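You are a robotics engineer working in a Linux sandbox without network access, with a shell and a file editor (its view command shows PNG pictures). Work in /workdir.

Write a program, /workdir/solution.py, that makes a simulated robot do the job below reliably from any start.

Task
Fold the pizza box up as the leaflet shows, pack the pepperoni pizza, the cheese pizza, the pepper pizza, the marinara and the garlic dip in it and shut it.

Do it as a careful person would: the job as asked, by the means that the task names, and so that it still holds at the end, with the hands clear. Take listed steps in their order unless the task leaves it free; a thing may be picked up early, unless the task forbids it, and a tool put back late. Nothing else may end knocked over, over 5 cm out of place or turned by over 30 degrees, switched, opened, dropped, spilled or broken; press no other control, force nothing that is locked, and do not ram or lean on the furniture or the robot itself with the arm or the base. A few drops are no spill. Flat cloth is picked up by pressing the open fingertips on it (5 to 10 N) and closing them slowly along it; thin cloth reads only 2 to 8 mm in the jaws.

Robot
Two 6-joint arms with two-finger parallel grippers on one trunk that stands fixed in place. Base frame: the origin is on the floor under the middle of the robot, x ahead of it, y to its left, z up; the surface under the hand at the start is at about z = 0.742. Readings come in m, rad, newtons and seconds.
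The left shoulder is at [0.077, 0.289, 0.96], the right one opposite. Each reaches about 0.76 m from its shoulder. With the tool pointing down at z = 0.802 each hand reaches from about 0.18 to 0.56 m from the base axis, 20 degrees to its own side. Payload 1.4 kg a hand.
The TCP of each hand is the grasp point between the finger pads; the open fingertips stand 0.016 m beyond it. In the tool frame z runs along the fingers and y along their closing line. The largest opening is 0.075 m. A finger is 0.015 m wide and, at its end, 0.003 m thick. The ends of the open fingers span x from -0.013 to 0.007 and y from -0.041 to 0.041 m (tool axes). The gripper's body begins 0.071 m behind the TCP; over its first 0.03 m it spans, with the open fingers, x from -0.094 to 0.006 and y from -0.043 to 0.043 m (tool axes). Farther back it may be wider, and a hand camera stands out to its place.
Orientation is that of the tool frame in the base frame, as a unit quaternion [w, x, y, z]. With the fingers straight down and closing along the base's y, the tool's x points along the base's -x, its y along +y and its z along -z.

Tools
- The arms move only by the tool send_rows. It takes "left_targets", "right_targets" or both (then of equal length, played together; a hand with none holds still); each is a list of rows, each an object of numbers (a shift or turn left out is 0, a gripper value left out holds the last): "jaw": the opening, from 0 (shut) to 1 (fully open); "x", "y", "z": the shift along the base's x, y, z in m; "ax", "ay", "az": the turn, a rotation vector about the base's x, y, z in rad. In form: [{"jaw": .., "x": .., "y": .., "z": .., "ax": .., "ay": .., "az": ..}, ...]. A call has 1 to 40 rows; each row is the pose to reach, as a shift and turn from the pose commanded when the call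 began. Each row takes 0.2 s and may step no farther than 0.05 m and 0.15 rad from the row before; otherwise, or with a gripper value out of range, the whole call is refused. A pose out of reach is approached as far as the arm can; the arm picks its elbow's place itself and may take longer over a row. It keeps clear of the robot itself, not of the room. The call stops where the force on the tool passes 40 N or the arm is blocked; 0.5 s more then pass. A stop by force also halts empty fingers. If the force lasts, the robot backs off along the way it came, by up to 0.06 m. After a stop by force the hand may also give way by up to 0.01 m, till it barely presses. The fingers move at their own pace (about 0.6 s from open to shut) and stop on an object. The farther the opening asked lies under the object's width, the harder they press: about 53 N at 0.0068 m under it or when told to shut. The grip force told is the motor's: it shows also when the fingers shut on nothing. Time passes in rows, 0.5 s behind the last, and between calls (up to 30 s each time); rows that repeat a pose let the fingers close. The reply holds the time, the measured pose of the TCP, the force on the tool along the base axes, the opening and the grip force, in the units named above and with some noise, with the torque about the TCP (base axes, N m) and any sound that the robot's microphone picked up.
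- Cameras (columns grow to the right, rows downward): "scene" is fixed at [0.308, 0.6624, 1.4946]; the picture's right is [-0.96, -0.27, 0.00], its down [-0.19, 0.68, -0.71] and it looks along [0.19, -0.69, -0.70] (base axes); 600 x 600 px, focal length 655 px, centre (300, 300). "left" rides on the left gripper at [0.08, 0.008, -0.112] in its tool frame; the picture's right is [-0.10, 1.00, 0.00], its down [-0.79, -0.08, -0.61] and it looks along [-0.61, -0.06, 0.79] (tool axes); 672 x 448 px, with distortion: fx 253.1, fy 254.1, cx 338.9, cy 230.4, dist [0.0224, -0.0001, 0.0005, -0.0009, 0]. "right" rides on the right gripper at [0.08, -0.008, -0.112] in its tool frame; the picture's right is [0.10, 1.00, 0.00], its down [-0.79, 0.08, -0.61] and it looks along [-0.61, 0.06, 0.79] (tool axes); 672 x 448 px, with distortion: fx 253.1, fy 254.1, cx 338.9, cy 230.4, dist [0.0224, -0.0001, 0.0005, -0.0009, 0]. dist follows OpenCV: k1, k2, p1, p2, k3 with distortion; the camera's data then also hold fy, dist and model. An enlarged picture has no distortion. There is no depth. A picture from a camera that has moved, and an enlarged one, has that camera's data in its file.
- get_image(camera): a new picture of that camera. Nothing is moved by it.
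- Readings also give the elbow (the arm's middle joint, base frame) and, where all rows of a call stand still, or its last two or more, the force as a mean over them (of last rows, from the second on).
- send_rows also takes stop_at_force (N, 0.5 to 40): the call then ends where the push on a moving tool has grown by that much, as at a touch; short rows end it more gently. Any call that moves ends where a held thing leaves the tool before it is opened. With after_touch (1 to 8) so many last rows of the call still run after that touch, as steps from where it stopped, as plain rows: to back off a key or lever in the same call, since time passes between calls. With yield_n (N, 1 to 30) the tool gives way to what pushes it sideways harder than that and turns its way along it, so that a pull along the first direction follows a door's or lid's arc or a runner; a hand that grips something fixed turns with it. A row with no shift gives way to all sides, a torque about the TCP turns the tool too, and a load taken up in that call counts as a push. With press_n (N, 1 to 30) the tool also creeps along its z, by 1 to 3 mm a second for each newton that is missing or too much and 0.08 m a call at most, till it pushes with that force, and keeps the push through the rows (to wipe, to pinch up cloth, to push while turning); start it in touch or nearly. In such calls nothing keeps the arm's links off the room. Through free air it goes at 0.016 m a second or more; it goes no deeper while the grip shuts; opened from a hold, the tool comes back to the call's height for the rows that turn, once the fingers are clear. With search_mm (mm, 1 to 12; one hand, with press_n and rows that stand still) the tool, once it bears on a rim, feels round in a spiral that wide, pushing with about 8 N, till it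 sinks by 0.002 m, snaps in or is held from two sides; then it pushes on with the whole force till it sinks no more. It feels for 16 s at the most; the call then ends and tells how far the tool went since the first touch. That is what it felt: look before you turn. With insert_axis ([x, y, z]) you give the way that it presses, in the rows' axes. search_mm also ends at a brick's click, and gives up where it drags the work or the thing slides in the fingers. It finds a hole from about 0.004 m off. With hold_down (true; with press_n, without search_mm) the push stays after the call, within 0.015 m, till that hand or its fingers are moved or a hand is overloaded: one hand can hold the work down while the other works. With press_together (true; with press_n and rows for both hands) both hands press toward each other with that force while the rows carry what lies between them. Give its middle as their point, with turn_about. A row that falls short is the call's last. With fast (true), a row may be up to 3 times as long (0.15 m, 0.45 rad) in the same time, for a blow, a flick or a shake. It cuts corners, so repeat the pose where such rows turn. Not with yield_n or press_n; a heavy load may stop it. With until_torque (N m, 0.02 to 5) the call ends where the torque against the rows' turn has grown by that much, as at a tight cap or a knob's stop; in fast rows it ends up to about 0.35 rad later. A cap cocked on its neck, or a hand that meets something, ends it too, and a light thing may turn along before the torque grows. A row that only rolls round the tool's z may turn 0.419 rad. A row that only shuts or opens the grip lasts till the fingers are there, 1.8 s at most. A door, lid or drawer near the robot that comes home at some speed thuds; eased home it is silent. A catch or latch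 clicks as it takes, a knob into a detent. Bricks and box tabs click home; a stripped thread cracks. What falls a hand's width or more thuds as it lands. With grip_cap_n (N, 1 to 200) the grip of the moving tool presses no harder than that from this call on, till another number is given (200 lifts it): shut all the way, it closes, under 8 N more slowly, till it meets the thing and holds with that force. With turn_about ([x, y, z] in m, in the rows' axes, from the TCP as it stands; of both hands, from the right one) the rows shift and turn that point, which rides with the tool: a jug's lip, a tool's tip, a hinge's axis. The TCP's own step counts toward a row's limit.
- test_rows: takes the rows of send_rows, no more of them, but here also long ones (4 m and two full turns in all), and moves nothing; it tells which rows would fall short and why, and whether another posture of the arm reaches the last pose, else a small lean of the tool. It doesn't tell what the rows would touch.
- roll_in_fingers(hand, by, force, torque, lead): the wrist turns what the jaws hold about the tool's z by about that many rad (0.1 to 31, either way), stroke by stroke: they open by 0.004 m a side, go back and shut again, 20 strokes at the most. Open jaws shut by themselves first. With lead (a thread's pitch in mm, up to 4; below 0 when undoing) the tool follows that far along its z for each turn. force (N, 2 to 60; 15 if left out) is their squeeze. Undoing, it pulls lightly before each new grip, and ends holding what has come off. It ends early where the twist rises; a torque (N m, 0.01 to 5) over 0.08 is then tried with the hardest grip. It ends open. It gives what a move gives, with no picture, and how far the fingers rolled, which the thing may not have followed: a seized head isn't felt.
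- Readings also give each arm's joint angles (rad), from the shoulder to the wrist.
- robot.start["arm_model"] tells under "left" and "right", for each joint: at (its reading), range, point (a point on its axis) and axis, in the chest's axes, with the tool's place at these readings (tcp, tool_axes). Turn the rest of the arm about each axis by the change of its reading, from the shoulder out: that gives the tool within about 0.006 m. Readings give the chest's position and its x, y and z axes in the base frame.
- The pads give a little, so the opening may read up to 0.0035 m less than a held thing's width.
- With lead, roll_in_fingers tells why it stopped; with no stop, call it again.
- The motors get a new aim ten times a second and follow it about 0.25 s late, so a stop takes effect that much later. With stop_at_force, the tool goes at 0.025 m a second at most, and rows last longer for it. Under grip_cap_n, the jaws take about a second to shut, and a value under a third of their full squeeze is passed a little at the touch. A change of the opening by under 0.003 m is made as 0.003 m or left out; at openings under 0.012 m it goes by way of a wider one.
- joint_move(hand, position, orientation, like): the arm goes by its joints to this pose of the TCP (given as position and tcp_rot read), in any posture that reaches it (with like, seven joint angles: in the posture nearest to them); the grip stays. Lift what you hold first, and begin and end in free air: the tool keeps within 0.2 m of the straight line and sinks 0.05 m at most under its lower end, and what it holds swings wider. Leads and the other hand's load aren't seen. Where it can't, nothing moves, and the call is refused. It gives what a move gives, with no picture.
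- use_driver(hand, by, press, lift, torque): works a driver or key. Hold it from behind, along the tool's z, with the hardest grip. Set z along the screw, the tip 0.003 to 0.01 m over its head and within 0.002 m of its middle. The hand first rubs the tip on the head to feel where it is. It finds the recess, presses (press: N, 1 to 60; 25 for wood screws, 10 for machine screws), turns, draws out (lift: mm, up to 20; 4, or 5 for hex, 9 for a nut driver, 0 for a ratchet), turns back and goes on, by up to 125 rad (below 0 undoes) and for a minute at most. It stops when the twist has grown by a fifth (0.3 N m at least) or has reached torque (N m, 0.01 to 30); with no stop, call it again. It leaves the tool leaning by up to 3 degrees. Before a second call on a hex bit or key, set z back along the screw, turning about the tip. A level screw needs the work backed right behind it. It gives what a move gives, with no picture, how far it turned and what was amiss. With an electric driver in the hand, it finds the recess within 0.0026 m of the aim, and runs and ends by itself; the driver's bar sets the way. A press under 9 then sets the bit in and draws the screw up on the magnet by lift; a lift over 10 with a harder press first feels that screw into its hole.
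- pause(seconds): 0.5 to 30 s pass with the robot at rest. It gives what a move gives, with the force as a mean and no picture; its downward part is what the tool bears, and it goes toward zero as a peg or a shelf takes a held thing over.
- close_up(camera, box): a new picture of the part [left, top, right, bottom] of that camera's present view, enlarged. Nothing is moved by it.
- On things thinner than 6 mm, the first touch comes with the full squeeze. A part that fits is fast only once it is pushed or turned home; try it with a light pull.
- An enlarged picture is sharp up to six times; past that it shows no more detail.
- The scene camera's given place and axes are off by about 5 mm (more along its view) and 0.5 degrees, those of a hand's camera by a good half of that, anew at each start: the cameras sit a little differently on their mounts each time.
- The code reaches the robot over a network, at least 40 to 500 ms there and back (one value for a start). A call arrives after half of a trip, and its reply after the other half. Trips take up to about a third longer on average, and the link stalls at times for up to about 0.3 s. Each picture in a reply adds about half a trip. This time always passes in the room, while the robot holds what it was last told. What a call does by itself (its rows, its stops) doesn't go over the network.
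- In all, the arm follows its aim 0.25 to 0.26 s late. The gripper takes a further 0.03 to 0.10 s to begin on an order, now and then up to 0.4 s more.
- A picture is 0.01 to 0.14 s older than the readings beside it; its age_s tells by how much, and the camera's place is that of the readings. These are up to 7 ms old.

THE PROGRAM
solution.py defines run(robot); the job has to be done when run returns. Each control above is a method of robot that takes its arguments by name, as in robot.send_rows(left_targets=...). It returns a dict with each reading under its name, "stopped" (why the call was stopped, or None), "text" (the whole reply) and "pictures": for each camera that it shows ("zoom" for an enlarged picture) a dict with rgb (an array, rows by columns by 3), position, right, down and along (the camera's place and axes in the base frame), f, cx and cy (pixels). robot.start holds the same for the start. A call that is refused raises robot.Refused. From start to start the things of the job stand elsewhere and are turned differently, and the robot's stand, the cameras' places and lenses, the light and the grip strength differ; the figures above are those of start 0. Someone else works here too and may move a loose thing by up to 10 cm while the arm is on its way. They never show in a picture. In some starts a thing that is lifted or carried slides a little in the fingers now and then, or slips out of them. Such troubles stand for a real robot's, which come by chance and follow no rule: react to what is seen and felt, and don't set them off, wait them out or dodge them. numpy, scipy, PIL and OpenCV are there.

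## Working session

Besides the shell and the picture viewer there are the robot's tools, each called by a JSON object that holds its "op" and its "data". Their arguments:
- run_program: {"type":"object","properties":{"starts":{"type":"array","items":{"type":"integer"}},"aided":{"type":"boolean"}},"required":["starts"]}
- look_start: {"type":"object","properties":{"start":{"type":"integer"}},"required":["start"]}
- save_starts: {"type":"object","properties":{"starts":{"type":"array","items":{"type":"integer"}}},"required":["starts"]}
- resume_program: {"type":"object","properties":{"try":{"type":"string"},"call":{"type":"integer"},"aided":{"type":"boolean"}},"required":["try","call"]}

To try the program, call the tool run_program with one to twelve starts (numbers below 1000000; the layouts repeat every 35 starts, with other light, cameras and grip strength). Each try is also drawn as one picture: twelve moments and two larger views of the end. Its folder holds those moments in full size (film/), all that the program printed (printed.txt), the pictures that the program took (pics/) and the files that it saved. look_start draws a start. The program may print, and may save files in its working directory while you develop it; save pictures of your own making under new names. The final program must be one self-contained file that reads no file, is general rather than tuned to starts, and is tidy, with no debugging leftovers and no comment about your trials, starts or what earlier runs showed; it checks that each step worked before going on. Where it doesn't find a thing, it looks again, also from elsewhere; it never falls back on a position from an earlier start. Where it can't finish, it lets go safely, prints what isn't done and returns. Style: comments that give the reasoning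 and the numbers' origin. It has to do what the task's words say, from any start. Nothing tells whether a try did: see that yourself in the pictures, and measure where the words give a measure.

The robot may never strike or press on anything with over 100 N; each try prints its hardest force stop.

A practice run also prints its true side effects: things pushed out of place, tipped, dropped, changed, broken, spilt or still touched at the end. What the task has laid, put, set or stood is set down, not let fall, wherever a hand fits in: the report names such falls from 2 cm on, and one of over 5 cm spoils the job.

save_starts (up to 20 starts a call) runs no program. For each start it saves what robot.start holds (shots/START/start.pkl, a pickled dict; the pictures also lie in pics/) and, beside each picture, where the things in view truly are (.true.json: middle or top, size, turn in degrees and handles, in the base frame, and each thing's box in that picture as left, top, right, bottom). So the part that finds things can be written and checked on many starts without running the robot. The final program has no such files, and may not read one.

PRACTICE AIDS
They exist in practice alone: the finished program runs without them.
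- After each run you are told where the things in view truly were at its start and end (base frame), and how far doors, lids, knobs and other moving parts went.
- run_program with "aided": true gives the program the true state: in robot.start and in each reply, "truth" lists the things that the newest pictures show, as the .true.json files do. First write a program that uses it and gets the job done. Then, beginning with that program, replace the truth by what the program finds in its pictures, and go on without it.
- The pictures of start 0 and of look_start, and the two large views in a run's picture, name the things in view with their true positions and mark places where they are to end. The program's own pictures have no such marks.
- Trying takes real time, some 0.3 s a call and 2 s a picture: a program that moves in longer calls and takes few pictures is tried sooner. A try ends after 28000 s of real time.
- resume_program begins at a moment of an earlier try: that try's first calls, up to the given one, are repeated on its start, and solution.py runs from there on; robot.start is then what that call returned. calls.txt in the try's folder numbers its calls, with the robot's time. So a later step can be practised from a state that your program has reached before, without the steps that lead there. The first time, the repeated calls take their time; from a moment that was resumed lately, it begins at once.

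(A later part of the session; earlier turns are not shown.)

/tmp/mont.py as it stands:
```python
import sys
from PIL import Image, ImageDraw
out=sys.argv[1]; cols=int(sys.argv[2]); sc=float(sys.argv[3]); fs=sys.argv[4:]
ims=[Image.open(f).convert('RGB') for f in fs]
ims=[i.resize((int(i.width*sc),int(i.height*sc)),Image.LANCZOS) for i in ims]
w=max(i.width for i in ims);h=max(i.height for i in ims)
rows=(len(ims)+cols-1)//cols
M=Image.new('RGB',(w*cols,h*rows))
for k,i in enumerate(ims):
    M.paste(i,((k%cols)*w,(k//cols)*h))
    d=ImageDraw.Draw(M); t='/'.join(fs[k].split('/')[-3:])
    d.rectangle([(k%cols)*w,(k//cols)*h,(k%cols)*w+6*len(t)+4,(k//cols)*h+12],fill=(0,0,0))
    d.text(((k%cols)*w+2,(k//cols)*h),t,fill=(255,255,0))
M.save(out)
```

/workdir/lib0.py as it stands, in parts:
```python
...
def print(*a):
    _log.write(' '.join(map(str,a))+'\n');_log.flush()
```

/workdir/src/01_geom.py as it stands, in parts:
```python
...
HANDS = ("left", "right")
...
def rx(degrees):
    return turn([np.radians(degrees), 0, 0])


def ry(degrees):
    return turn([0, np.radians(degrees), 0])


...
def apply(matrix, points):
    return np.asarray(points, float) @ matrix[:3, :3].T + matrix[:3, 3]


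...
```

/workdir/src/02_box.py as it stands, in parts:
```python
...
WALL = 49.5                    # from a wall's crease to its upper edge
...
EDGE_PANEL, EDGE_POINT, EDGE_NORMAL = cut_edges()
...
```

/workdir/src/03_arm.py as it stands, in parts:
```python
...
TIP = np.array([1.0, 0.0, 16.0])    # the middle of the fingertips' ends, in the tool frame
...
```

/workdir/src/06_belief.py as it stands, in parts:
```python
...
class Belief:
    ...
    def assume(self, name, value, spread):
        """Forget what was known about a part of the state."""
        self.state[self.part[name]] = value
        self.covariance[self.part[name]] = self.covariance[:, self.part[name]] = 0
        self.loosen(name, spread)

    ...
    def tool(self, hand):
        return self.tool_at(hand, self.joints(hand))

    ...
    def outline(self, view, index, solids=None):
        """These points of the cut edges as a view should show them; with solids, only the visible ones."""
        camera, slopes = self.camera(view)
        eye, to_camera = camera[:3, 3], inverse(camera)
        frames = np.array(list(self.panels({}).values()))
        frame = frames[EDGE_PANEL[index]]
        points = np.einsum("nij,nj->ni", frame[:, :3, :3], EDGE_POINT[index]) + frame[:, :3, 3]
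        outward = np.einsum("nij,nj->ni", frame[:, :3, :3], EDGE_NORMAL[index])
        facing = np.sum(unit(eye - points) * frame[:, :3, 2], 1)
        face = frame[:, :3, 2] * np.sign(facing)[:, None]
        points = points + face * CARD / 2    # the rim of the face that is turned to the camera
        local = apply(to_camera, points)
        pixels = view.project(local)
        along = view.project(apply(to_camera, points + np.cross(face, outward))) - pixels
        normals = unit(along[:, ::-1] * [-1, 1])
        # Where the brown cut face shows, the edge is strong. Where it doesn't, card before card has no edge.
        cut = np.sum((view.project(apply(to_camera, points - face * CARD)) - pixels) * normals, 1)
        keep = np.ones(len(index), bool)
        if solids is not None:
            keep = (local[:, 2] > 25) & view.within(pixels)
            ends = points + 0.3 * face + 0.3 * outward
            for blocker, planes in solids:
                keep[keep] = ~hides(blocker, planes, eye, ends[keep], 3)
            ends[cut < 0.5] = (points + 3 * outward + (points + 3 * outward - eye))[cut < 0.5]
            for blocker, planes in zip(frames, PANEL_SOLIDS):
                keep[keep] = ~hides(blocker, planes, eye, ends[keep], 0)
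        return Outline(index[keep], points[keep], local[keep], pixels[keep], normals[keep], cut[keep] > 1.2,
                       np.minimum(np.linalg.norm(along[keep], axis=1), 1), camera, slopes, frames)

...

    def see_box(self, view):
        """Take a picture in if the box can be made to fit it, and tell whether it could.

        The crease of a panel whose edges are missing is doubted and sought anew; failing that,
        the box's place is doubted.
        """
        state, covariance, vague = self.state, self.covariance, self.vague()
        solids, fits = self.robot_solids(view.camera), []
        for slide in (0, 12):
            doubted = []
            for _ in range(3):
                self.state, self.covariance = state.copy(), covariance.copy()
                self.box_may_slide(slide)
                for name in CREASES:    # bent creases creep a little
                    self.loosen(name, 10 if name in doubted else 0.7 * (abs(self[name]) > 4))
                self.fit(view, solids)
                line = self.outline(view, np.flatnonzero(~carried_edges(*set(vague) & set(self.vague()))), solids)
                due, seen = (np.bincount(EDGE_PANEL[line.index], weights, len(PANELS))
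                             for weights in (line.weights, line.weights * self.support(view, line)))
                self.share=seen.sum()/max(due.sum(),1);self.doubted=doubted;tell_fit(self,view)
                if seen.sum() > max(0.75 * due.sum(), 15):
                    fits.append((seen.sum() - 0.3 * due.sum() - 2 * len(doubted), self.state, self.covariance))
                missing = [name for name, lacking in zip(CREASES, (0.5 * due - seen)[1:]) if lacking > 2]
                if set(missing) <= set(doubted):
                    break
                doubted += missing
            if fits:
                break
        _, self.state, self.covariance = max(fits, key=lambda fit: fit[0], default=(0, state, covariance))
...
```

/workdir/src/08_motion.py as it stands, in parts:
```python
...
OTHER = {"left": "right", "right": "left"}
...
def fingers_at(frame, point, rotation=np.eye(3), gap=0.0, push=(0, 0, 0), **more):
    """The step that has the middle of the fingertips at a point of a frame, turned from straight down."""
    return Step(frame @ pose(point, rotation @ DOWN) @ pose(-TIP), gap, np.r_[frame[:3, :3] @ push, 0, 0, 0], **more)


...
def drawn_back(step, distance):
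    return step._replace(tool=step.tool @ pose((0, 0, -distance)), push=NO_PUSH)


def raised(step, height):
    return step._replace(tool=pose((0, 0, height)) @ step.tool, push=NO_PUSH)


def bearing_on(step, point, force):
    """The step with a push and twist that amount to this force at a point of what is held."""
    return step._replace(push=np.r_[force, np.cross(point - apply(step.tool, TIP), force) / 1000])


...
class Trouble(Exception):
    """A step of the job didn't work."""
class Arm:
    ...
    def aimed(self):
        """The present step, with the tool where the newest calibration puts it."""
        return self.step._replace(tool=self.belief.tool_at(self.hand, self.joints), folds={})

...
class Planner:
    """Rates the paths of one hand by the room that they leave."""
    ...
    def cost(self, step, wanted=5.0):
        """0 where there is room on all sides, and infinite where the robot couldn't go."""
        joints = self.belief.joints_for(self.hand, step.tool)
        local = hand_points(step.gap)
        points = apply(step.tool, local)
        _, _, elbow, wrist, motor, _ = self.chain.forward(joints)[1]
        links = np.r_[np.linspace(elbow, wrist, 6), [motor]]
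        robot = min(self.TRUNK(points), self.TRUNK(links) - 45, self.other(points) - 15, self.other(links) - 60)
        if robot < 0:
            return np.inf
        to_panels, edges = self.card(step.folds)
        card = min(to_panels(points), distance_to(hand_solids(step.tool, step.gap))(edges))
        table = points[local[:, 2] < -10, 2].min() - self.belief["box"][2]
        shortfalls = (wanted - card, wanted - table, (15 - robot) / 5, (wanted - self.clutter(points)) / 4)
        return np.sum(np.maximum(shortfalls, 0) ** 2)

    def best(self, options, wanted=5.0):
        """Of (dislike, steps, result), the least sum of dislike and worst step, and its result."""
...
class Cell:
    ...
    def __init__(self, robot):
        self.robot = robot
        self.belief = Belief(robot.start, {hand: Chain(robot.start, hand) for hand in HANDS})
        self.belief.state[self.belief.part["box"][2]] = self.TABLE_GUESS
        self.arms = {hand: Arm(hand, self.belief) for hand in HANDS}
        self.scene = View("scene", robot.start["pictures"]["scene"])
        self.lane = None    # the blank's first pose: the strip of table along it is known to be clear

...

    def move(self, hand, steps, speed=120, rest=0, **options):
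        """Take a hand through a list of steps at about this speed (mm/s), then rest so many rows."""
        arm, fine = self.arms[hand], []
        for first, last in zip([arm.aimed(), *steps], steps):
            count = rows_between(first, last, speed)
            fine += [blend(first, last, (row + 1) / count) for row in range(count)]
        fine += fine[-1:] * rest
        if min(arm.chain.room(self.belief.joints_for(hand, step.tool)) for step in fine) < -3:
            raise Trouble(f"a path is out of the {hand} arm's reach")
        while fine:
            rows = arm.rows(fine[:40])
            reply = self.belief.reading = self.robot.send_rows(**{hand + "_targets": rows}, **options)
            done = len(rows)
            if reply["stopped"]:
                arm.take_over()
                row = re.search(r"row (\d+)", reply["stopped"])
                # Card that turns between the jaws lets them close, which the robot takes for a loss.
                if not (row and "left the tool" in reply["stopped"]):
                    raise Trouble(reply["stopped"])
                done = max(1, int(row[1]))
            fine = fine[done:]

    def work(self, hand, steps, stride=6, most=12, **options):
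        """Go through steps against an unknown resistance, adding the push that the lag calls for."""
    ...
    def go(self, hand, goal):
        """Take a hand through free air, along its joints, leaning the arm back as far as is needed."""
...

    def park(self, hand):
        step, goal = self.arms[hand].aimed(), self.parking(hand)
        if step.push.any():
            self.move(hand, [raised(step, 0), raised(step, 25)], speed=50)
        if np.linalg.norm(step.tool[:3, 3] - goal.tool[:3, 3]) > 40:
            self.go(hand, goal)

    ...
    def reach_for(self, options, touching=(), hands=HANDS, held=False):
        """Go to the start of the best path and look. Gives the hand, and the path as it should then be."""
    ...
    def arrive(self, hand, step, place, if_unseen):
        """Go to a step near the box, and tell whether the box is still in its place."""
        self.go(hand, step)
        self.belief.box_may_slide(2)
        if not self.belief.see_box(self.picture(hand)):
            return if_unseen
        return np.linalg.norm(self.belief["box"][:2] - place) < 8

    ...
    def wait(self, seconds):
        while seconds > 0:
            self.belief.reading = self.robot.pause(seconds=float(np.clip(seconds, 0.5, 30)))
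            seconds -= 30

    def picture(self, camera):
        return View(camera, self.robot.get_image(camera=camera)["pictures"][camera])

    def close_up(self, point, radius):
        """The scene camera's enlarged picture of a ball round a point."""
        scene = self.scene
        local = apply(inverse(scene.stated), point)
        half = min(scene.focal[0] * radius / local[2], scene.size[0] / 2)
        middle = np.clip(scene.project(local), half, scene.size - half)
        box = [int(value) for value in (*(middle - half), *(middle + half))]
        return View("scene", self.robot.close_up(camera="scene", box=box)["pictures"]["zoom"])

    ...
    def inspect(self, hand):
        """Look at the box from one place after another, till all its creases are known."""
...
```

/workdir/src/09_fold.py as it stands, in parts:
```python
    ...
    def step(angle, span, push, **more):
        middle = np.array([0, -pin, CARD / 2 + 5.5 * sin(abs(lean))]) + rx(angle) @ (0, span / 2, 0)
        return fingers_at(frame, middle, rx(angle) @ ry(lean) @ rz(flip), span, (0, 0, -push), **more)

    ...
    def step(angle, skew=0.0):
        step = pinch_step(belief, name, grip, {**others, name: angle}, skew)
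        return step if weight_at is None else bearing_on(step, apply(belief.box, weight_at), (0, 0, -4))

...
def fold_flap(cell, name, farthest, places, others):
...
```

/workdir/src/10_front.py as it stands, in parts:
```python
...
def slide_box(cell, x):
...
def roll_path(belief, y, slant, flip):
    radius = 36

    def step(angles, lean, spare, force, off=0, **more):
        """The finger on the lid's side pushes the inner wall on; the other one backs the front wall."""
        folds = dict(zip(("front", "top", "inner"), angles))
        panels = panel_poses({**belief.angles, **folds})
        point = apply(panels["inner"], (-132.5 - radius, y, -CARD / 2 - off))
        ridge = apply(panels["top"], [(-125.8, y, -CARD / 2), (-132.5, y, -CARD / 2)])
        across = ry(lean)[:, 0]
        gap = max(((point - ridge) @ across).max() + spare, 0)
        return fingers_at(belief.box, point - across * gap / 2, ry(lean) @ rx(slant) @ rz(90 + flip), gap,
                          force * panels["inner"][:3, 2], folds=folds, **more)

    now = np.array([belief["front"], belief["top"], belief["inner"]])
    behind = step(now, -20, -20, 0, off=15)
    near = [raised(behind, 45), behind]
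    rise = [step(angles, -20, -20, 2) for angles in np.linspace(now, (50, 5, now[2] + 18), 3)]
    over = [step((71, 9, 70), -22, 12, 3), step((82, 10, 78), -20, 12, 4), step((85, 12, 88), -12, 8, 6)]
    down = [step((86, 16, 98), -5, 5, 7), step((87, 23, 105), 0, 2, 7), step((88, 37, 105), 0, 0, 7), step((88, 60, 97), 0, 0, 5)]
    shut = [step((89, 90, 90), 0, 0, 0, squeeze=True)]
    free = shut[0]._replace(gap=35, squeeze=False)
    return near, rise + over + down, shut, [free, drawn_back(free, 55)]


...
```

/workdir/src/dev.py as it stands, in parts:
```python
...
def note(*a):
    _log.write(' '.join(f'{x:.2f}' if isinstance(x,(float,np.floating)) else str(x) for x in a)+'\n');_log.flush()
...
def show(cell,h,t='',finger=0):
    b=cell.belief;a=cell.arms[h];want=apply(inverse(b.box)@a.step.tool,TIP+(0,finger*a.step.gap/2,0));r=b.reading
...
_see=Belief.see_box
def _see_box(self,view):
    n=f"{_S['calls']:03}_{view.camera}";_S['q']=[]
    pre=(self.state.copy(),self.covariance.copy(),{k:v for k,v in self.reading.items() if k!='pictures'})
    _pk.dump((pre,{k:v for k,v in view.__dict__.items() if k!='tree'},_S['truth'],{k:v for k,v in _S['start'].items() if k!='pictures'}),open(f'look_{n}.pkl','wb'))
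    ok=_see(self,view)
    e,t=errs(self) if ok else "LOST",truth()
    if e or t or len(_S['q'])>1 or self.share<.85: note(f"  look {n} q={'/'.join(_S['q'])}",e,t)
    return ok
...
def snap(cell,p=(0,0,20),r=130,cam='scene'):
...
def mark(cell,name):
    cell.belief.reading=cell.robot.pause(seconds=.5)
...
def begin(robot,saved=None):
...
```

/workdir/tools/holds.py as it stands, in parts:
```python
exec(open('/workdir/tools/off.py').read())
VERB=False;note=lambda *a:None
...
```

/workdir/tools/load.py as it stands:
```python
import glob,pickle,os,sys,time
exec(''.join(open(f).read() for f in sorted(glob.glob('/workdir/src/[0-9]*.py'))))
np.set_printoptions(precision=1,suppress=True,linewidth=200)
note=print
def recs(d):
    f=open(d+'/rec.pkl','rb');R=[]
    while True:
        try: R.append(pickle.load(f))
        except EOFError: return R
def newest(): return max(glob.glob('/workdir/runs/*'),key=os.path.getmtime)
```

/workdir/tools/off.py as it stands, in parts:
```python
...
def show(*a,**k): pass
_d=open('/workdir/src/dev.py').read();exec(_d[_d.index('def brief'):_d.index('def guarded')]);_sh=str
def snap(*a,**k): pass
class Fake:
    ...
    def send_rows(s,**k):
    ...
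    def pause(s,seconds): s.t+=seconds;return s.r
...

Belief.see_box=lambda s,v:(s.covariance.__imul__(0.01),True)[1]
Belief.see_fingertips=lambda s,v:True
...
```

```bash
cd /workdir && N=100 ./last
```

```text
runs/033_start10
chose right 21.8 fold_path (left front ear (22 40 90 0 23 0) 128 {L:88} (0 92 0)) (170, 105)
  look 061_left q=0.90  T L=91 lbe=-26 box=(382 -160 737 y-4 t0)
  look 064_right q=0.89 E dbox=[-1.   3.1 -0.6  0.5] T lfe=-26
#68 over r tip [-48.8  58.4  23.7] err [ 0.1 -2.5 -2.2] F [3.2 1.1 2.3] gap 2.1/54 T L=88 lfe=127
  look 074_right q=0.96  T lfe=76 R=90 rbe=-21 rfe=-21
chose right 20.6 fold_path (right front ear (-22 40 -90 180 23 0) 93 {R:88} (0 -92 0)) (170, 105)
  look 077_left q=0.67/0.66rf/0.67/0.67rf LOST 
chose right 19.0 fold_path (right front ear (-22 40 -90 180 23 0) 93 {R:88} (0 -92 0)) (170, 105)
  look 083_left q=0.70/0.70 LOST 
#90 over r tip [-71.8 -50.   25.1] err [-0.4  2.4 -1. ] F [2.  1.2 3.4] gap 2.1/53 T R=88 rfe=93
  look 095_right q=0.97  T R=87 rfe=45
chose right 2.3 fold_path (right front ear (-22 40 -90 0 23 0) 138 {R:88} (0 -92 0)) (170, 105)
  look 098_left q=0.69/0.68rf/0.69/0.68rf LOST 
chose right 2.6 fold_path (right front ear (-22 40 -90 0 23 0) 138 {R:88} (0 -92 0)) (170, 105)
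  look 104_left q=0.68/0.68rf/0.69/0.68rf LOST 
  look 107_right q=0.98  T box=(383 -160 737 y-4 t0)
#111 over r tip [-44.3 -65.7  23.9] err [-0.5 -0.1 -1.8] F [-0.6  0.7  1.6] gap 1.9/54 T R=88 rfe=137 box=(382 -160 737 y-4 t0)
  look 117_right q=0.97  T rfe=82 box=(383 -160 737 y-4 t0)
chose right 4.1 fold_path (right back ear (22 40 90 180 23 0) 128 {R:88} (0 -92 0)) (-150, 70)
  look 123_right q=0.98  T box=(382 -160 737 y-4 t0)
#127 over r tip [ 51.3 -63.9  24.6] err [ 2.4 -3.1 -1.2] F [1.5 1.2 3.9] gap 2.1/53 T rbe=128
  look 133_right q=0.98  T lfe=75 R=89 rbe=76 rfe=81
chose right 22.6 fold_path (left back ear (-22 40 -105 0 23 0) 78 {L:88} (0 92 0)) (-150, 70)
#143 over r tip [84.9 46.2 27.2] err [ 1.9 -1.2  0.2] F [0.8 0.7 4.4] gap 1.9/53 T L=89 lbe=78 box=(383 -160 737 y-4 t0)
ear'): fold_ear(cell,n)
                                                                                   ~~~~~~~~^^^^^^^^
  File "solution.py", line 1274, in fold_ear
    fold(cell, name, options, 125, grip_force=45, held=True)
    ~~~~^^^^^^^^^^^^^^^^^^^^^^^^^^^^^^^^^^^^^^^^^^^^^^^^^^^^
  File "solution.py", line 1249, in fold
    cell.inspect(hand)
    ~~~~~~~~~~~~^^^^^^
  File "solution.py", line 1117, in inspect
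    self.park(OTHER[hand])
    ~~~~~~~~~^^^^^^^^^^^^^
  File "solution.py", line 1015, in park
    self.go(hand, goal)
    ~~~~~~~^^^^^^^^^^^^
  File "solution.py", line 1003, in go
    raise Trouble(f"the {hand} arm finds no way")
<run_path>.Trouble: the left arm finds no way

0
```

```bash
cd /workdir && python3 tools/mont.py v/m.png 2 0.9 runs/033_start10/fit_077_left.jpg runs/033_start10/fit_133_right.jpg
```

```text
(no output)
```

View /workdir/v/m.png

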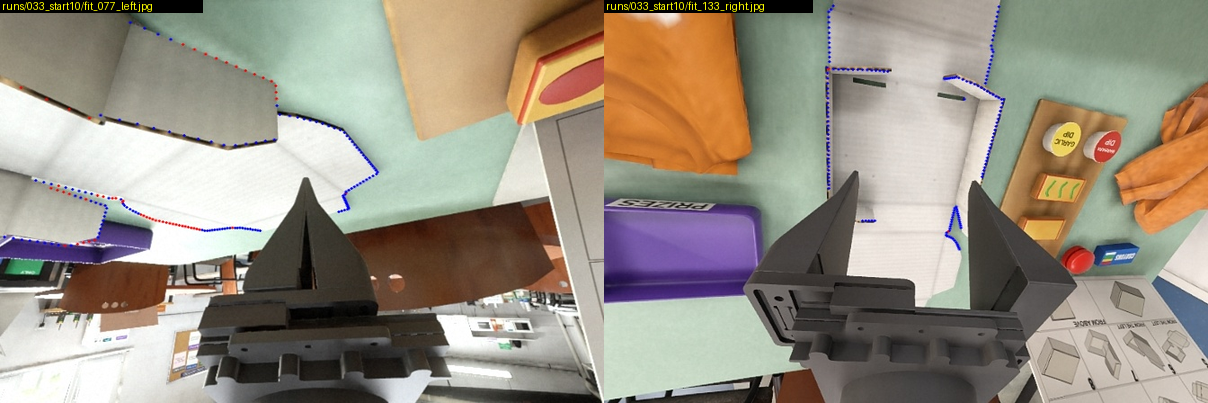

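```bash
cd /workdir && python3 - <<'E'
s=open('src/06_belief.py').read()
s=s.replace('''            ends[cut < 0.5] = (points + 3 * outward + (points + 3 * outward - eye))[cut < 0.5]
''','''            bare = (cut < 0.5) & (EDGE_PANEL[index] > 0)    # the table shows through the base's slots
            ends[bare] = 2 * (points + 3 * outward)[bare] - eye
''')
s=s.replace("def see_box(self, view):","def see_box(self, view, least=0.75):").replace("for slide in (0, 12):","for slide, share in ((0, least), (12, 0.8)):").replace("max(0.75 * due.sum(), 15)","max(share * due.sum(), 15)")
open('src/06_belief.py','w').write(s)
s=open('src/dev.py').read()
s=s.replace("def _see_box(self,view):","def _see_box(self,view,*a):").replace("ok=_see(self,view)","ok=_see(self,view,*a)")
open('src/dev.py','w').write(s)
s=open('tools/off.py').read()
s=s.replace("lambda s,v:(s.cov","lambda s,v,*a:(s.cov");open('tools/off.py','w').write(s)
s=open('src/08_motion.py').read()
s=s.replace("if not self.belief.see_box(self.picture(hand)):","if not self.belief.see_box(self.picture(hand), 0.6):")
s=s.replace('''        if step.push.any():
            self.move''','''        if step.push.any():    # it holds the box for the other hand, which came last and goes first
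            self.park(OTHER[hand])
            self.move''')
s=s.replace('''        if robot < 0:
            return np.inf
''','')
s=s.replace("(15 - robot) / 5, (wanted","(15 - robot) / 5, 3 * (2 - robot), (wanted")
s=s.replace('''"""0 where there is room on all sides, and infinite where the robot couldn't go."""''','''"""0 where there is room on all sides; it grows with the square of what is lacking."""''')
s=s.replace("card = min(to_panels(points), distance_to","card = min(to_panels(points), to_panels(links) - 45, distance_to")
open('src/08_motion.py','w').write(s)
E
./dry | cut -c1-150; ./mk
```

```text
  > room 31(J3@21) trunk 15@3 other 241@21 card 2@14 clutter 36@1 /22 cost 22
chose right 22.3 fold_path (left front ear (22 40 90 0 23 0) 128 {left:88} (0 92 0)) (170, 105)
  > room 11(J6@11) trunk 14@3 other 397@1 card 4@14 clutter 22@1 /18 cost 19
chose right 19.2 fold_path (right front ear (-22 40 -90 180 23 0) 93 {right:88} (0 -92 0)) (170, 105)
  > room 30(J6@0) trunk 28@0 other 367@16 card 12@9 clutter 52@9 /17 cost 2
chose right 2.4 fold_path (right front ear (-22 40 -90 0 23 0) 138 {right:88} (0 -92 0)) (170, 105)
  > room 12(J6@13) trunk 76@9 other 387@14 card 16@13 clutter 12@1 /21 cost 4
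chose right 4.1 fold_path (right back ear (22 40 90 180 23 0) 128 {right:88} (0 -92 0)) (-150, 70)
  > room 9(J6@10) trunk 66@0 other 283@0 card 20@8 clutter 30@1 /17 cost 23
chose right 22.6 fold_path (left back ear (-22 40 -105 0 23 0) 78 {left:88} (0 92 0)) (-150, 70)
  > room 14(J6@0) trunk 68@5 other 319@0 card 4@10 clutter 55@1 /18 cost 3
chose right 3.5 fold_path (left back ear (-22 40 -75 180 23 0) 138 {left:88} (0 92 0)) (-150, 70)
  > room 14(J3@1) trunk 8@7 other 145@5 card 10@1 clutter 43@1 /15 cost 8
chose left 7.6 tip_path (left (35 50 -15 0 28 0) front 60) None
  > room 12(J3@6) trunk 63@0 other 269@0 card 5@2 clutter 44@5 /7 cost 0
chose right 0.2 slide_path (left (35 50 0 0 25 0) (420 -159 736)) None
  > room 19(J4@10) trunk 29@1 other 299@16 card 1@2 clutter 70@1 /17 cost 17
chose right 17.2 fold_path (inner (0 47 0 0 17 65) 95 {front:25}) None
  > room 15(J3@9) trunk 23@1 other 64@0 card 10@12 clutter 56@12 /15 cost 4
chose left 3.9 roll_path (0 -24 180) (170, -105)
```

{"op": "resume_program", "data": {"try": "032_start10", "call": 58, "aided": true}}

```text
start 10: the program ran to its end; ended at 758 s after 187 calls; force stops 0; side effects: pz box front is still touched; pz box inner is still touched; pz box back is still touched; picture: runs/034_start10/film.png
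truly, at the start (base frame, m): pizza box middle [0.381, -0.158, 0.737], turned -94.0 degrees; pepperoni pizza middle [0.582, 0.08, 0.753], turned -96.0 degrees; pizza box inside top [0.383, -0.158, 0.738], turned -94.0 degrees; cheese pizza middle [0.509, 0.088, 0.753], turned -94.0 degrees; pepper pizza middle [0.435, 0.096, 0.753], turned -97.0 degrees; marinara middle [0.368, 0.144, 0.754], turned -96.0 degrees; garlic dip middle [0.359, 0.065, 0.754], turned -96.0 degrees; orange t-shirt middle [0.399, 0.347, 0.762], its own corners (two of the hem, then the upper outer ends) [[0.416, 0.289, 0.741], [0.373, 0.32, 0.737], [0.434, 0.352, 0.736], [0.254, 0.362, 0.742]], the middle of its top edge [0.366, 0.391, 0.737], 20% lying open; pizza box left front ear middle [0.286, -0.036, 0.737], turned to -0.0 degrees (shut 90.0, open 0.0); pizza box wall top middle [0.252, -0.15, 0.737], turned to -0.0 degrees (shut 90.0, open 0.0); pizza box front wall middle [0.28, -0.152, 0.737], turned to -0.0 degrees (shut 90.0, open 0.0); pizza box inner wall middle [0.225, -0.148, 0.737], turned to 0.0 degrees (shut 90.0, open 0.0); wooden serving board middle [0.468, 0.093, 0.739], turned -96.0 degrees; pizza box left side middle [0.388, -0.042, 0.737], turned to 0.0 degrees (shut 90.0, open 0.0); pizza box right front ear middle [0.271, -0.268, 0.737], turned to -0.0 degrees (shut 90.0, open 0.0); yo-yo middle [0.592, 0.209, 0.751], turned -96.0 degrees
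truly, at the end (base frame, m): pizza box middle [0.415, -0.163, 0.737], turned -94.0 degrees; pepperoni pizza middle [0.582, 0.08, 0.753], turned -96.0 degrees; pizza box inside top [0.417, -0.163, 0.738], turned -94.0 degrees; cheese pizza middle [0.509, 0.088, 0.753], turned -94.0 degrees; marinara middle [0.368, 0.144, 0.754], turned -96.0 degrees; garlic dip middle [0.359, 0.065, 0.754], turned -96.0 degrees; pizza box wall top middle [0.342, -0.158, 0.788], turned to 57.1 degrees (shut 90.0, open 0.0); pizza box inner wall middle [0.345, -0.158, 0.765], turned to 122.1 degrees (shut 90.0, open 0.0); pizza box front wall middle [0.339, -0.158, 0.761], turned to 90.6 degrees (shut 90.0, open 0.0); pizza box right back ear middle [0.49, -0.234, 0.762], turned to 75.9 degrees (shut 90.0, open 0.0); pizza box left front ear middle [0.346, -0.095, 0.762], turned to 90.0 degrees (shut 90.0, open 0.0); pizza box right front ear middle [0.338, -0.221, 0.762], turned to 90.0 degrees (shut 90.0, open 0.0); pizza box back wall middle [0.516, -0.17, 0.737], turned to -0.0 degrees (shut 90.0, open 0.0); pizza box right lid wing middle [0.608, -0.282, 0.737], turned to 0.2 degrees (shut 90.0, open 0.0); pizza box right side middle [0.409, -0.255, 0.761], turned to 87.7 degrees (shut 90.0, open 0.0); pizza box left side middle [0.421, -0.071, 0.761], turned to 87.7 degrees (shut 90.0, open 0.0)
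truly, parts that move: pizza box left front ear turns from 90 (shut) to 0 (open) degrees: -0 at the start, -26.2 to 127 on the way, 90 at the end; pizza box wall top turns from 90 (shut) to 0 (open) degrees: -0 at the start, -0.3 to 57.1 on the way, 57.1 at the end; pizza box front wall turns from 90 (shut) to 0 (open) degrees: -0 at the start, -0.5 to 90.6 on the way, 90.6 at the end; pizza box inner wall turns from 90 (shut) to 0 (open) degrees: 0 at the start, 0 to 129.3 on the way, 122.1 at the end; pizza box left side turns from 90 (shut) to 0 (open) degrees: 0 at the start, 0 to 91.6 on the way, 87.7 at the end; pizza box right front ear turns from 90 (shut) to 0 (open) degrees: -0 at the start, -21.3 to 136.8 on the way, 90 at the end; pizza box right side turns from 90 (shut) to 0 (open) degrees: 90.3 at the start, 84 to 90.8 on the way, 87.7 at the end; pizza box right back ear turns from 90 (shut) to 0 (open) degrees: -20.9 at the start, -21.2 to 128.3 on the way, 75.9 at the end
```

```bash
cd /workdir && N=100 ./last | tail -n +19
```

```text
chose right 22.6 fold_path (left back ear (-22 40 -105 0 23 0) 78 {L:88} (0 92 0)) (-150, 70)
#135 over r tip [84.9 45.3 27.1] err [ 1.9 -2.2  0.1] F [-0.2 -0.1  2.3] gap 1.9/53 T lbe=78 box=(383 -160 737 y-4 t0)
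  look 141_right q=0.98  T L=89 lbe=38
chose right 4.0 fold_path (left back ear (-22 40 -75 180 23 0) 138 {L:88} (0 92 0)) (-150, 70)
#151 over r tip [50.1 68.4 25.5] err [ 1.9 -1.3 -0.8] F [ 0.7 -0.6  4.4] gap 2.1/53 T lbe=137
  look 158_right q=0.95  T L=88 lbe=82
MARK ears call 159 t 621.60
chose left 7.8 tip_path (left (35 50 -15 0 28 0) front 60) None
  look 162_left q=0.84/0.84back  
#165 tipped l tip [-37.8  88.2 117.2] err [-1.2 -4.   3.2] F [-0.9 -0.3  2.2] gap 2.1/53 T front=52 L=85 lfe=84 R=86 box=(346 -166 811 y-3 t60)
  snap 166 
  look 169_left q=0.89  T front=22 L=87 lfe=76 rfe=81 box=(381 -164 737 y-4 t0)
MARK tip call 170 t 649.50
chose right 0.2 slide_path (right (-35 50 0 180 25 0) (420 -159 737)) None
  look 178_right q=0.95  T R=87 box=(414 -162 737 y-4 t0)
MARK slid call 179 t 668.90
chose right 25.0 fold_path (inner (0 47 0 0 17 68) 95 {front:22}) None
#185 over r tip [-114.1   -2.5   50.6] err [ 0.4 -2.5  2.8] F [-3.2 -1.7  1.4] gap 2.4/24 T front=27 inner=79 L=85 top=11 box=(413 -162 737 y-4 t0)
  look 188_right q=0.97  T front=17 inner=38 lfe=75 box=(415 -163 737 y-4 t0)
MARK hook call 189 t 696.00
chose left 9.0 roll_path (0 -36 180) (105, -70)
  look 191_right q=0.93 E dbox=[ 0.6  1.4  0.5 -0. ] 
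  look 194_left q=0.93  T top=0
#201 work [ 0.6 -0.2  0.7] l tip [-148.6   -2.2   49.1] err [ 2.8 -2.2  3.4] F [-1.3  0.8 -1.3] gap 0.0/36 T front=19 inner=44
#207 work [0.7 1.2 0.6] l tip [-130.3    1.4   64.4] err [-1.8  1.4 -2.5] F [-1.   0.6  0.3] gap 0.0/36 T front=28 inner=50 lfe=76 top=4 box=(415 -163 738 y-4 t1)
#214 work [ 2.3 -0.5 -0.7] l tip [-104.     2.    74.2] err [-1.8  2.  -2.4] F [-3.2  1.   0.4] gap 3.4/0 T front=46 inner=61 L=81 lfe=79 R=85 rfe=82 top=7
#218 work [ 2.5 -1.6 -3.3] l tip [-83.8   0.8  63.2] err [2.8 0.8 0.1] F [-2.9  2.   2.4] gap 49.9/0 T front=72 inner=72 L=80 lfe=86 R=84 rfe=87 top=9 box=(415 -163 737 y-4 t0)
#221 work [ 1.  -1.3 -4.2] l tip [-71.8   0.1  54. ] err [ 0.4  0.1 -0.4] F [-1.3  0.8  3.4] gap 50.1/1 T front=83 inner=80 lfe=88 rfe=88 top=10
#225 work [-0.  -0.3 -4.8] l tip [-70.    0.3  46. ] err [-3.3  0.3 -3.3] F [-0.1  1.1  4.5] gap 47.3/0 T front=84 inner=99 L=82 rfe=89 top=11
#227 work [-1.5  0.  -5. ] l tip [-68.2  -0.2  41.1] err [-3.2 -0.2 -1.9] F [-0.7  2.3  5.2] gap 41.4/0 T front=87 inner=110 L=84 lfe=89 top=10
#232 work [-1.5  0.6 -3.8] l tip [-68.1  -0.3  35.1] err [-3.6 -0.3 -1. ] F [0.1 0.3 3.5] gap 35.7/0 T front=89 inner=124 L=86 lfe=90 R=86 rfe=90
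#234 work [-2.2  0.7 -2.9] l tip [-67.2  -1.4  29.7] err [-2.4 -1.4  1.5] F [0.2 1.  4.3] gap 29.8/0 T front=90 inner=129
#240 work [ 0.5 -1.6 -6.4] l tip [-67.9  -2.2  26.8] err [-0.4 -2.2  6. ] F [-1.   2.1  8.7] gap 23.7/3 T inner=128 L=87 R=87 top=20
  snap 241 
MARK down call 242 t 753.40
#243 shut l tip [-74.5  -2.9  26. ] err [-1.6 -2.9 12.6] F [-1.2  2.5  8.8] gap 8.3/41 T front=91 inner=123 L=88 R=88 top=56
  snap 244 
MARK shut call 245 t 757.50
0
```

```bash
cd /workdir
cat > exp.py <<'E'
def ridge_path(belief,y,slant,lean):
    step=fingers_at(belief.box,(-70.5,y,WALL+4),rx(slant)@ry(lean))
    return [raised(step,25),raised(step,6)],[bearing_on(step,apply(step.tool,TIP),(0,0,-f)) for f in(8,16,24,32)]
@guarded
def run(robot):
    cell=begin(robot,'/workdir/m.pkl');b=cell.belief
    s=cell.arms['left'].aimed();s=s._replace(tool=b.tool('left'))
    cell.move('left',[bearing_on(s,apply(s.tool,TIP),(0,0,-12))],rest=3,grip_cap_n=12);show(cell,'left','light')
    s=cell.arms['right'].aimed();cell.move('right',[raised(s,0),raised(s,25)],speed=50)
    c,make=Planner(cell,'right',('top','inner','front')).best([(abs(y+55)/15+abs(sl)/10+abs(le)/5,sum(ridge_path(b,y,sl,le),[]),partial(ridge_path,b,y,sl,le)) for y in(-55,-70) for sl in(0,10,20,30) for le in(0,-8)])
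    for k,v in dict(front=90,top=57,inner=122).items(): b.assume(k,v,2)
    for k in('left','right'): b.assume(k,88,2);b.assume(k+' front ear',90,1)
    note(c,make.args[1:])
    note(cell.arrive('right',make()[0][0],b['box'][:2],False))
    near,press=make()
    cell.move('right',near,speed=40,rest=1);show(cell,'right','near');snap(cell,cam='right')
    for p in press: cell.move('right',[p],speed=40,rest=2);show(cell,'right','press')
    snap(cell,cam='right');mark(cell,'pressed')
    cell.move('right',near[::-1],speed=40);show(cell,'right','off')
E
cp runs/034_start10/mark_shut.pkl m.pkl; ./dry; ./mk
```

```text
5.031209397420303 (-70, 20, 0)
True
```

{"op": "resume_program", "data": {"try": "034_start10", "call": 245, "aided": true}}

```text
start 10: the program ran to its end; ended at 777 s after 13 calls; force stops 0; side effects: pz box front is still touched; pz box inner is still touched; picture: runs/035_start10/film.png
truly, at the start (base frame, m): pizza box middle [0.381, -0.158, 0.737], turned -94.0 degrees; pepperoni pizza middle [0.582, 0.08, 0.753], turned -96.0 degrees; pizza box inside top [0.383, -0.158, 0.738], turned -94.0 degrees; cheese pizza middle [0.509, 0.088, 0.753], turned -94.0 degrees; pepper pizza middle [0.435, 0.096, 0.753], turned -97.0 degrees; marinara middle [0.368, 0.144, 0.754], turned -96.0 degrees; garlic dip middle [0.359, 0.065, 0.754], turned -96.0 degrees; orange t-shirt middle [0.399, 0.347, 0.762], its own corners (two of the hem, then the upper outer ends) [[0.416, 0.289, 0.741], [0.373, 0.32, 0.737], [0.434, 0.352, 0.736], [0.254, 0.362, 0.742]], the middle of its top edge [0.366, 0.391, 0.737], 20% lying open; pizza box left front ear middle [0.286, -0.036, 0.737], turned to -0.0 degrees (shut 90.0, open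 0.0); pizza box wall top middle [0.252, -0.15, 0.737], turned to -0.0 degrees (shut 90.0, open 0.0); pizza box front wall middle [0.28, -0.152, 0.737], turned to -0.0 degrees (shut 90.0, open 0.0); pizza box inner wall middle [0.225, -0.148, 0.737], turned to 0.0 degrees (shut 90.0, open 0.0); wooden serving board middle [0.468, 0.093, 0.739], turned -96.0 degrees; pizza box left side middle [0.388, -0.042, 0.737], turned to 0.0 degrees (shut 90.0, open 0.0); pizza box right front ear middle [0.271, -0.268, 0.737], turned to -0.0 degrees (shut 90.0, open 0.0); yo-yo middle [0.592, 0.209, 0.751], turned -96.0 degrees
truly, at the end (base frame, m): pizza box middle [0.415, -0.163, 0.737], turned -94.0 degrees; pepperoni pizza middle [0.582, 0.08, 0.753], turned -96.0 degrees; pizza box inside top [0.417, -0.163, 0.738], turned -94.0 degrees; cheese pizza middle [0.509, 0.088, 0.753], turned -94.0 degrees; pepper pizza middle [0.435, 0.096, 0.753], turned -97.0 degrees; marinara middle [0.368, 0.144, 0.754], turned -96.0 degrees; garlic dip middle [0.359, 0.065, 0.754], turned -96.0 degrees; pizza box inner wall middle [0.345, -0.158, 0.763], turned to 98.3 degrees (shut 90.0, open 0.0); pizza box wall top middle [0.342, -0.158, 0.786], turned to 82.1 degrees (shut 90.0, open 0.0); pizza box front wall middle [0.339, -0.158, 0.761], turned to 90.1 degrees (shut 90.0, open 0.0); pizza box right side middle [0.409, -0.255, 0.761], turned to 88.9 degrees (shut 90.0, open 0.0); pizza box left side middle [0.421, -0.071, 0.761], turned to 88.9 degrees (shut 90.0, open 0.0); pizza box left back ear middle [0.496, -0.104, 0.762], turned to 81.8 degrees (shut 90.0, open 0.0); pizza box back wall middle [0.516, -0.17, 0.737], turned to -0.0 degrees (shut 90.0, open 0.0); folded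 orange t-shirt middle [0.282, -0.418, 0.766], turned -99.0 degrees; prize tray middle [0.504, -0.43, 0.75], turned -96.0 degrees
truly, parts that move: pizza box left front ear turns from 90 (shut) to 0 (open) degrees: -0 at the start, -26.2 to 127 on the way, 89.7 at the end; pizza box wall top turns from 90 (shut) to 0 (open) degrees: -0 at the start, -0.3 to 82.1 on the way, 82.1 at the end; pizza box front wall turns from 90 (shut) to 0 (open) degrees: -0 at the start, -0.5 to 90.6 on the way, 90.1 at the end; pizza box inner wall turns from 90 (shut) to 0 (open) degrees: 0 at the start, 0 to 129.3 on the way, 98.3 at the end; pizza box left side turns from 90 (shut) to 0 (open) degrees: 0 at the start, 0 to 91.6 on the way, 88.9 at the end; pizza box right front ear turns from 90 (shut) to 0 (open) degrees: -0 at the start, -21.3 to 136.8 on the way, 89.7 at the end; pizza box right side turns from 90 (shut) to 0 (open) degrees: 90.3 at the start, 84 to 90.8 on the way, 88.9 at the end; pizza box right back ear turns from 90 (shut) to 0 (open) degrees: -20.9 at the start, -21.2 to 128.3 on the way, 75.9 at the end
```

```bash
cd /workdir && ./last 2 0.8 'snap*'
```

```text
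runs/035_start10
#246 light l tip [-76.1  -0.6  24. ] err [-1.6  2.4 -2. ] F [ 1.8 -1.2 10.9] gap 8.1/41 T front=91 inner=122 lfe=90 R=88 rbe=76 rfe=90 top=58 box=(415 -163 737 y-4 t0)
7.83 (-70, 30, 0)
  look 249_right q=0.95  T inner=121 L=88 lbe=82
True
#250 near r tip [-71.4 -70.1  59.4] err [-0.9 -0.1 -0.1] F [0.3 0.2 1.9] gap 0.0/12 
  snap 251 
#252 press r tip [-73.1 -72.3  53.1] err [-2.6 -2.3 -0.4] F [-0.4 -0.8  9.2] gap 0.0/12 
#253 press r tip [-73.4 -72.5  52. ] err [-2.9 -2.5 -1.5] F [ 0.2  1.1 15.5] gap 0.0/12 T front=90 inner=120 top=60
#254 press r tip [-73.6 -73.2  51. ] err [-3.1 -3.2 -2.5] F [ 0.5  0.8 22.9] gap 0.0/12 T inner=118 top=61
#255 press r tip [-74.8 -73.6  47.9] err [-4.3 -3.6 -5.6] F [ 1.8  0.8 28.7] gap 0.0/12 T inner=106 top=74
  snap 256 T inner=104 L=89 R=89 top=76
  TEXT heard: click, click
MARK pressed call 257 t 774.50
#258 off r tip [-70.8 -71.1  78.3] err [-0.3 -1.1 -0.2] F [-1.4  0.9 -1.6] gap 0.0/12 T inner=98 top=82
0
```

View /workdir/v/m.png

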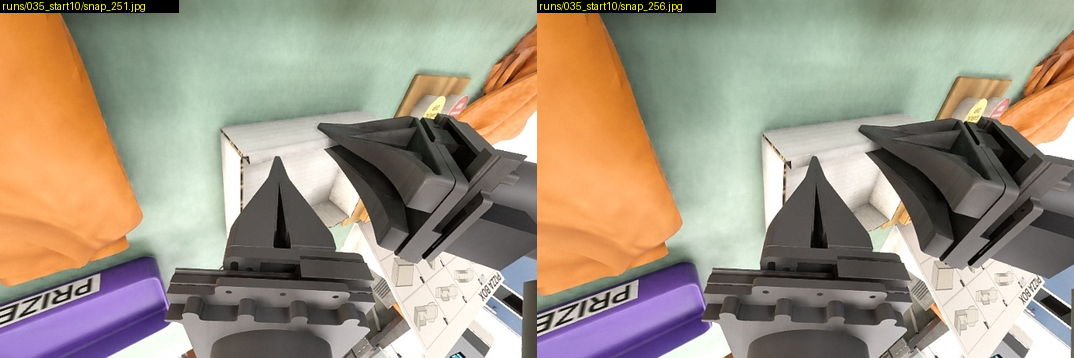

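```bash
cd /workdir
python3 - <<'E'
s=open('src/08_motion.py').read()
s=s.replace('''reply = self.belief.reading = self.robot.send_rows(**{hand + "_targets": rows}, **options)''','''reply = self.call("send_rows", **{hand + "_targets": rows}, **options)''')
s=s.replace('''self.belief.reading = self.robot.pause(seconds=float(np.clip(seconds, 0.5, 30)))''','''self.call("pause", seconds=float(np.clip(seconds, 0.5, 30)))''')
s=s.replace('''self.robot.get_image(camera=camera)''','''self.call("get_image", camera=camera)''').replace('''self.robot.close_up(camera="scene", box=box)''','''self.call("close_up", camera="scene", box=box)''')
s=s.replace('''    def move(self, hand, steps''','''    def call(self, control, **arguments):
        reply = self.belief.reading = getattr(self.robot, control)(**arguments)
        self.clicks += " ".join(re.findall(r"heard:.*", reply["text"])).count("click")
        return reply

    def move(self, hand, steps''')
s=s.replace('''        self.lane = None ''','''        self.clicks = 0
        self.lane = None ''')
s=s.replace('''    def park(self, hand):''','''    def lift_off(self, hand):
        step = self.arms[hand].aimed()
        self.move(hand, [raised(step, 0), raised(step, 25)], speed=50)

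    def park(self, hand):''').replace('''            self.park(OTHER[hand])
            self.move(hand, [raised(step, 0), raised(step, 25)], speed=50)''','''            self.park(OTHER[hand])
            self.lift_off(hand)''')
open('src/08_motion.py','w').write(s)
s=open('src/10_front.py').read()
s=s[:s.index("    over = [step((71")]+'''    over = [step((71, 9, 70), -22, 12, 3), step((82, 10, 78), -20, 12, 4), step((85, 10, 92), -12, 8, 5)]
    down = [step((86, 10, 106), -5, 5, 5), step((88, 10, 120), 0, 2, 5), step((89, 20, 126), 0, 0, 5)]
    shut = step((90, 57, 123), 0, 0, 0, squeeze=True)
    return near, rise + over + down, [bearing_on(raised(shut, 6), apply(shut.tool, TIP), (0, 0, -12))]


def ridge_path(belief, y, slant, lean):
    step = fingers_at(belief.box, (-70, y, WALL + 4), rx(slant) @ ry(lean))
    return [raised(step, 25), raised(step, 4)], [bearing_on(step, apply(step.tool, TIP), (0, 0, -force)) for force in (16, 24, 32)]


def press_ridge(cell, hand):
    """Press the rolled wall down till its tabs click, and tell whether they did."""
    belief, s = cell.belief, 1 if hand == "left" else -1
    paths = [(abs(y - 55) / 15 + slant / 10 + lean / 5, partial(ridge_path, belief, s * y, -s * slant, -lean))
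             for y, slant, lean in itertools.product((55, 70), (0, 10, 20, 30, 40), (0, 8))]
    cost, make = Planner(cell, hand, ("top", "inner", "front")).best((dislike, make()[0], make) for dislike, make in paths)
    if cost > cell.TOO_TIGHT:
        raise Trouble("no arm can press the front wall down")
    note('ridge',cost,make.args[1:])
    cell.lift_off(hand)
    cell.arrive(hand, make()[0][0], belief["box"][:2], True)
    near, presses = make()
    clicks = cell.clicks
    cell.move(hand, near, speed=40, rest=1)
    for press in presses:
        if cell.clicks == clicks:
            cell.move(hand, [press], speed=40, rest=10);show(cell,hand,'press')
    cell.move(hand, near[::-1], speed=60)
    return cell.clicks > clicks


def roll_front(cell):
    belief = cell.belief
    options = [(abs(y - 15) / 15 + abs(slant + 30) / 10, partial(roll_path, belief, y, slant, flip))
               for y, slant, flip in itertools.product((0, 15), (-12, -24, -36, -45), (0, 180))]
    hand, (near, roll, [shut]) = cell.reach_for(options, ("inner", "top", "front"), ["left"], held=True)
    cell.move(hand, near, speed=60)
    cell.work(hand, roll, most=18, grip_cap_n=45)
    cell.move(hand, [shut], speed=40, rest=4);show(cell,hand,'shut')
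    # A light grip lets the inner wall slide down between the pads.
    cell.move(hand, [raised(shut, 0)._replace(gap=16, squeeze=False)], speed=40, rest=2)
    cell.move(hand, [shut], speed=40, rest=4, grip_cap_n=15);show(cell,hand,'light')
    for name, angle in {**shut.folds, "left front ear": 90, "right front ear": 90, "left": 88, "right": 88}.items():
        belief.assume(name, angle, 2)
    locked = press_ridge(cell, OTHER[hand])
    free = raised(shut, 0)._replace(gap=25 if locked else 60, squeeze=False)
    cell.move(hand, [raised(shut, 0), free, drawn_back(free, 65)], speed=60)
    for name, angle in zip(("front", "top", "inner"), (90, 83, 97) if locked else (70, 35, 80)):
        belief.assume(name, angle, 1 if locked else 12)
    cell.inspect(hand)
'''
open('src/10_front.py','w').write(s)
E
cat > exp.py <<'E'
@guarded
def run(robot):
    cell=begin(robot,'/workdir/m.pkl');b=cell.belief
    roll_front(cell);mark(cell,'front')
    slide_box(cell,270);mark(cell,'near')
    for side in HANDS: fold_flap(cell,side+' flap',155,(0,-15,15),{})
    mark(cell,'wings')
    fold_flap(cell,'lip',152,(0,-25,25,-50,50),{})
    mark(cell,'lip')
E
cp runs/034_start10/mark_hook.pkl m.pkl; ./dry; ./mk; python3 - <<'E'
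import pickle
r=pickle.load(open('/workdir/shots/0/start.pkl','rb'));print(r.keys())
E
grep -n "get_image\|close_up" runs/035_start10/calls.txt | tail -3
```

```text
  > room 25(J3@9) trunk 6@1 other 109@0 card 7@11 clutter 11@11 /12 cost 6
chose left 6.2 roll_path (0 -45 180) (170, -105)
ridge 2.0 (-55, 20, 0)
  > room 24(J3@0) trunk 31@4 other 386@6 card 5@2 clutter 30@1 /7 cost 0
chose right 0.2 slide_path (right (-35 50 0 180 25 0) (270 -150 738)) None
  > room 7(J3@0) trunk 89@10 other 296@0 card 24@7 clutter 12@1 /11 cost 0
chose right 0.1 prise_path (left flap 42 40 0 0 0) None
  > room 5(J3@0) trunk 83@9 other 265@0 card 3@12 clutter 13@1 /21 cost 7
chose right 7.2 fold_path (left flap (-15 42 0 0 12 62) 155 {}) None
  > room 11(J4@10) trunk 89@0 other 378@10 card 24@7 clutter -1@1 /11 cost 2
chose right 2.3 prise_path (right flap 42 40 0 0 180) None
  > room 19(J3@12) trunk 74@9 other 304@12 card -1@2 clutter 1@1 /21 cost 45
chose right 45.4 fold_path (right flap (0 42 28 180 12 70) 155 {}) None
  > room 8(J3@0) trunk 73@10 other 357@7 card 13@7 clutter 72@7 /11 cost 1
chose right 0.8 prise_path (lip 43 40 -25 0 0) None
  > room 8(J6@15) trunk 65@11 other 349@12 card -1@1 clutter 41@12 /21 cost 36
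chose right 35.8 fold_path (lip (-25 43 0 0 13 70) 152 {}) None
dict_keys(['stopped', 'text', 'time', 'left_position', 'left_tcp_rot', 'left_ft_force', 'left_moment', 'left_finger_gap', 'left_finger_force', 'left_joint angles', 'left_elbow', 'right_position', 'right_tcp_rot', 'right_ft_force', 'right_moment', 'right_finger_gap', 'right_finger_force', 'right_joint angles', 'right_elbow', 'chest position', 'chest axes', 'pictures', 'arm_model'])
249:249 765.8 s get_image
251:251 767.6 s get_image
256:256 773.4 s get_image
```

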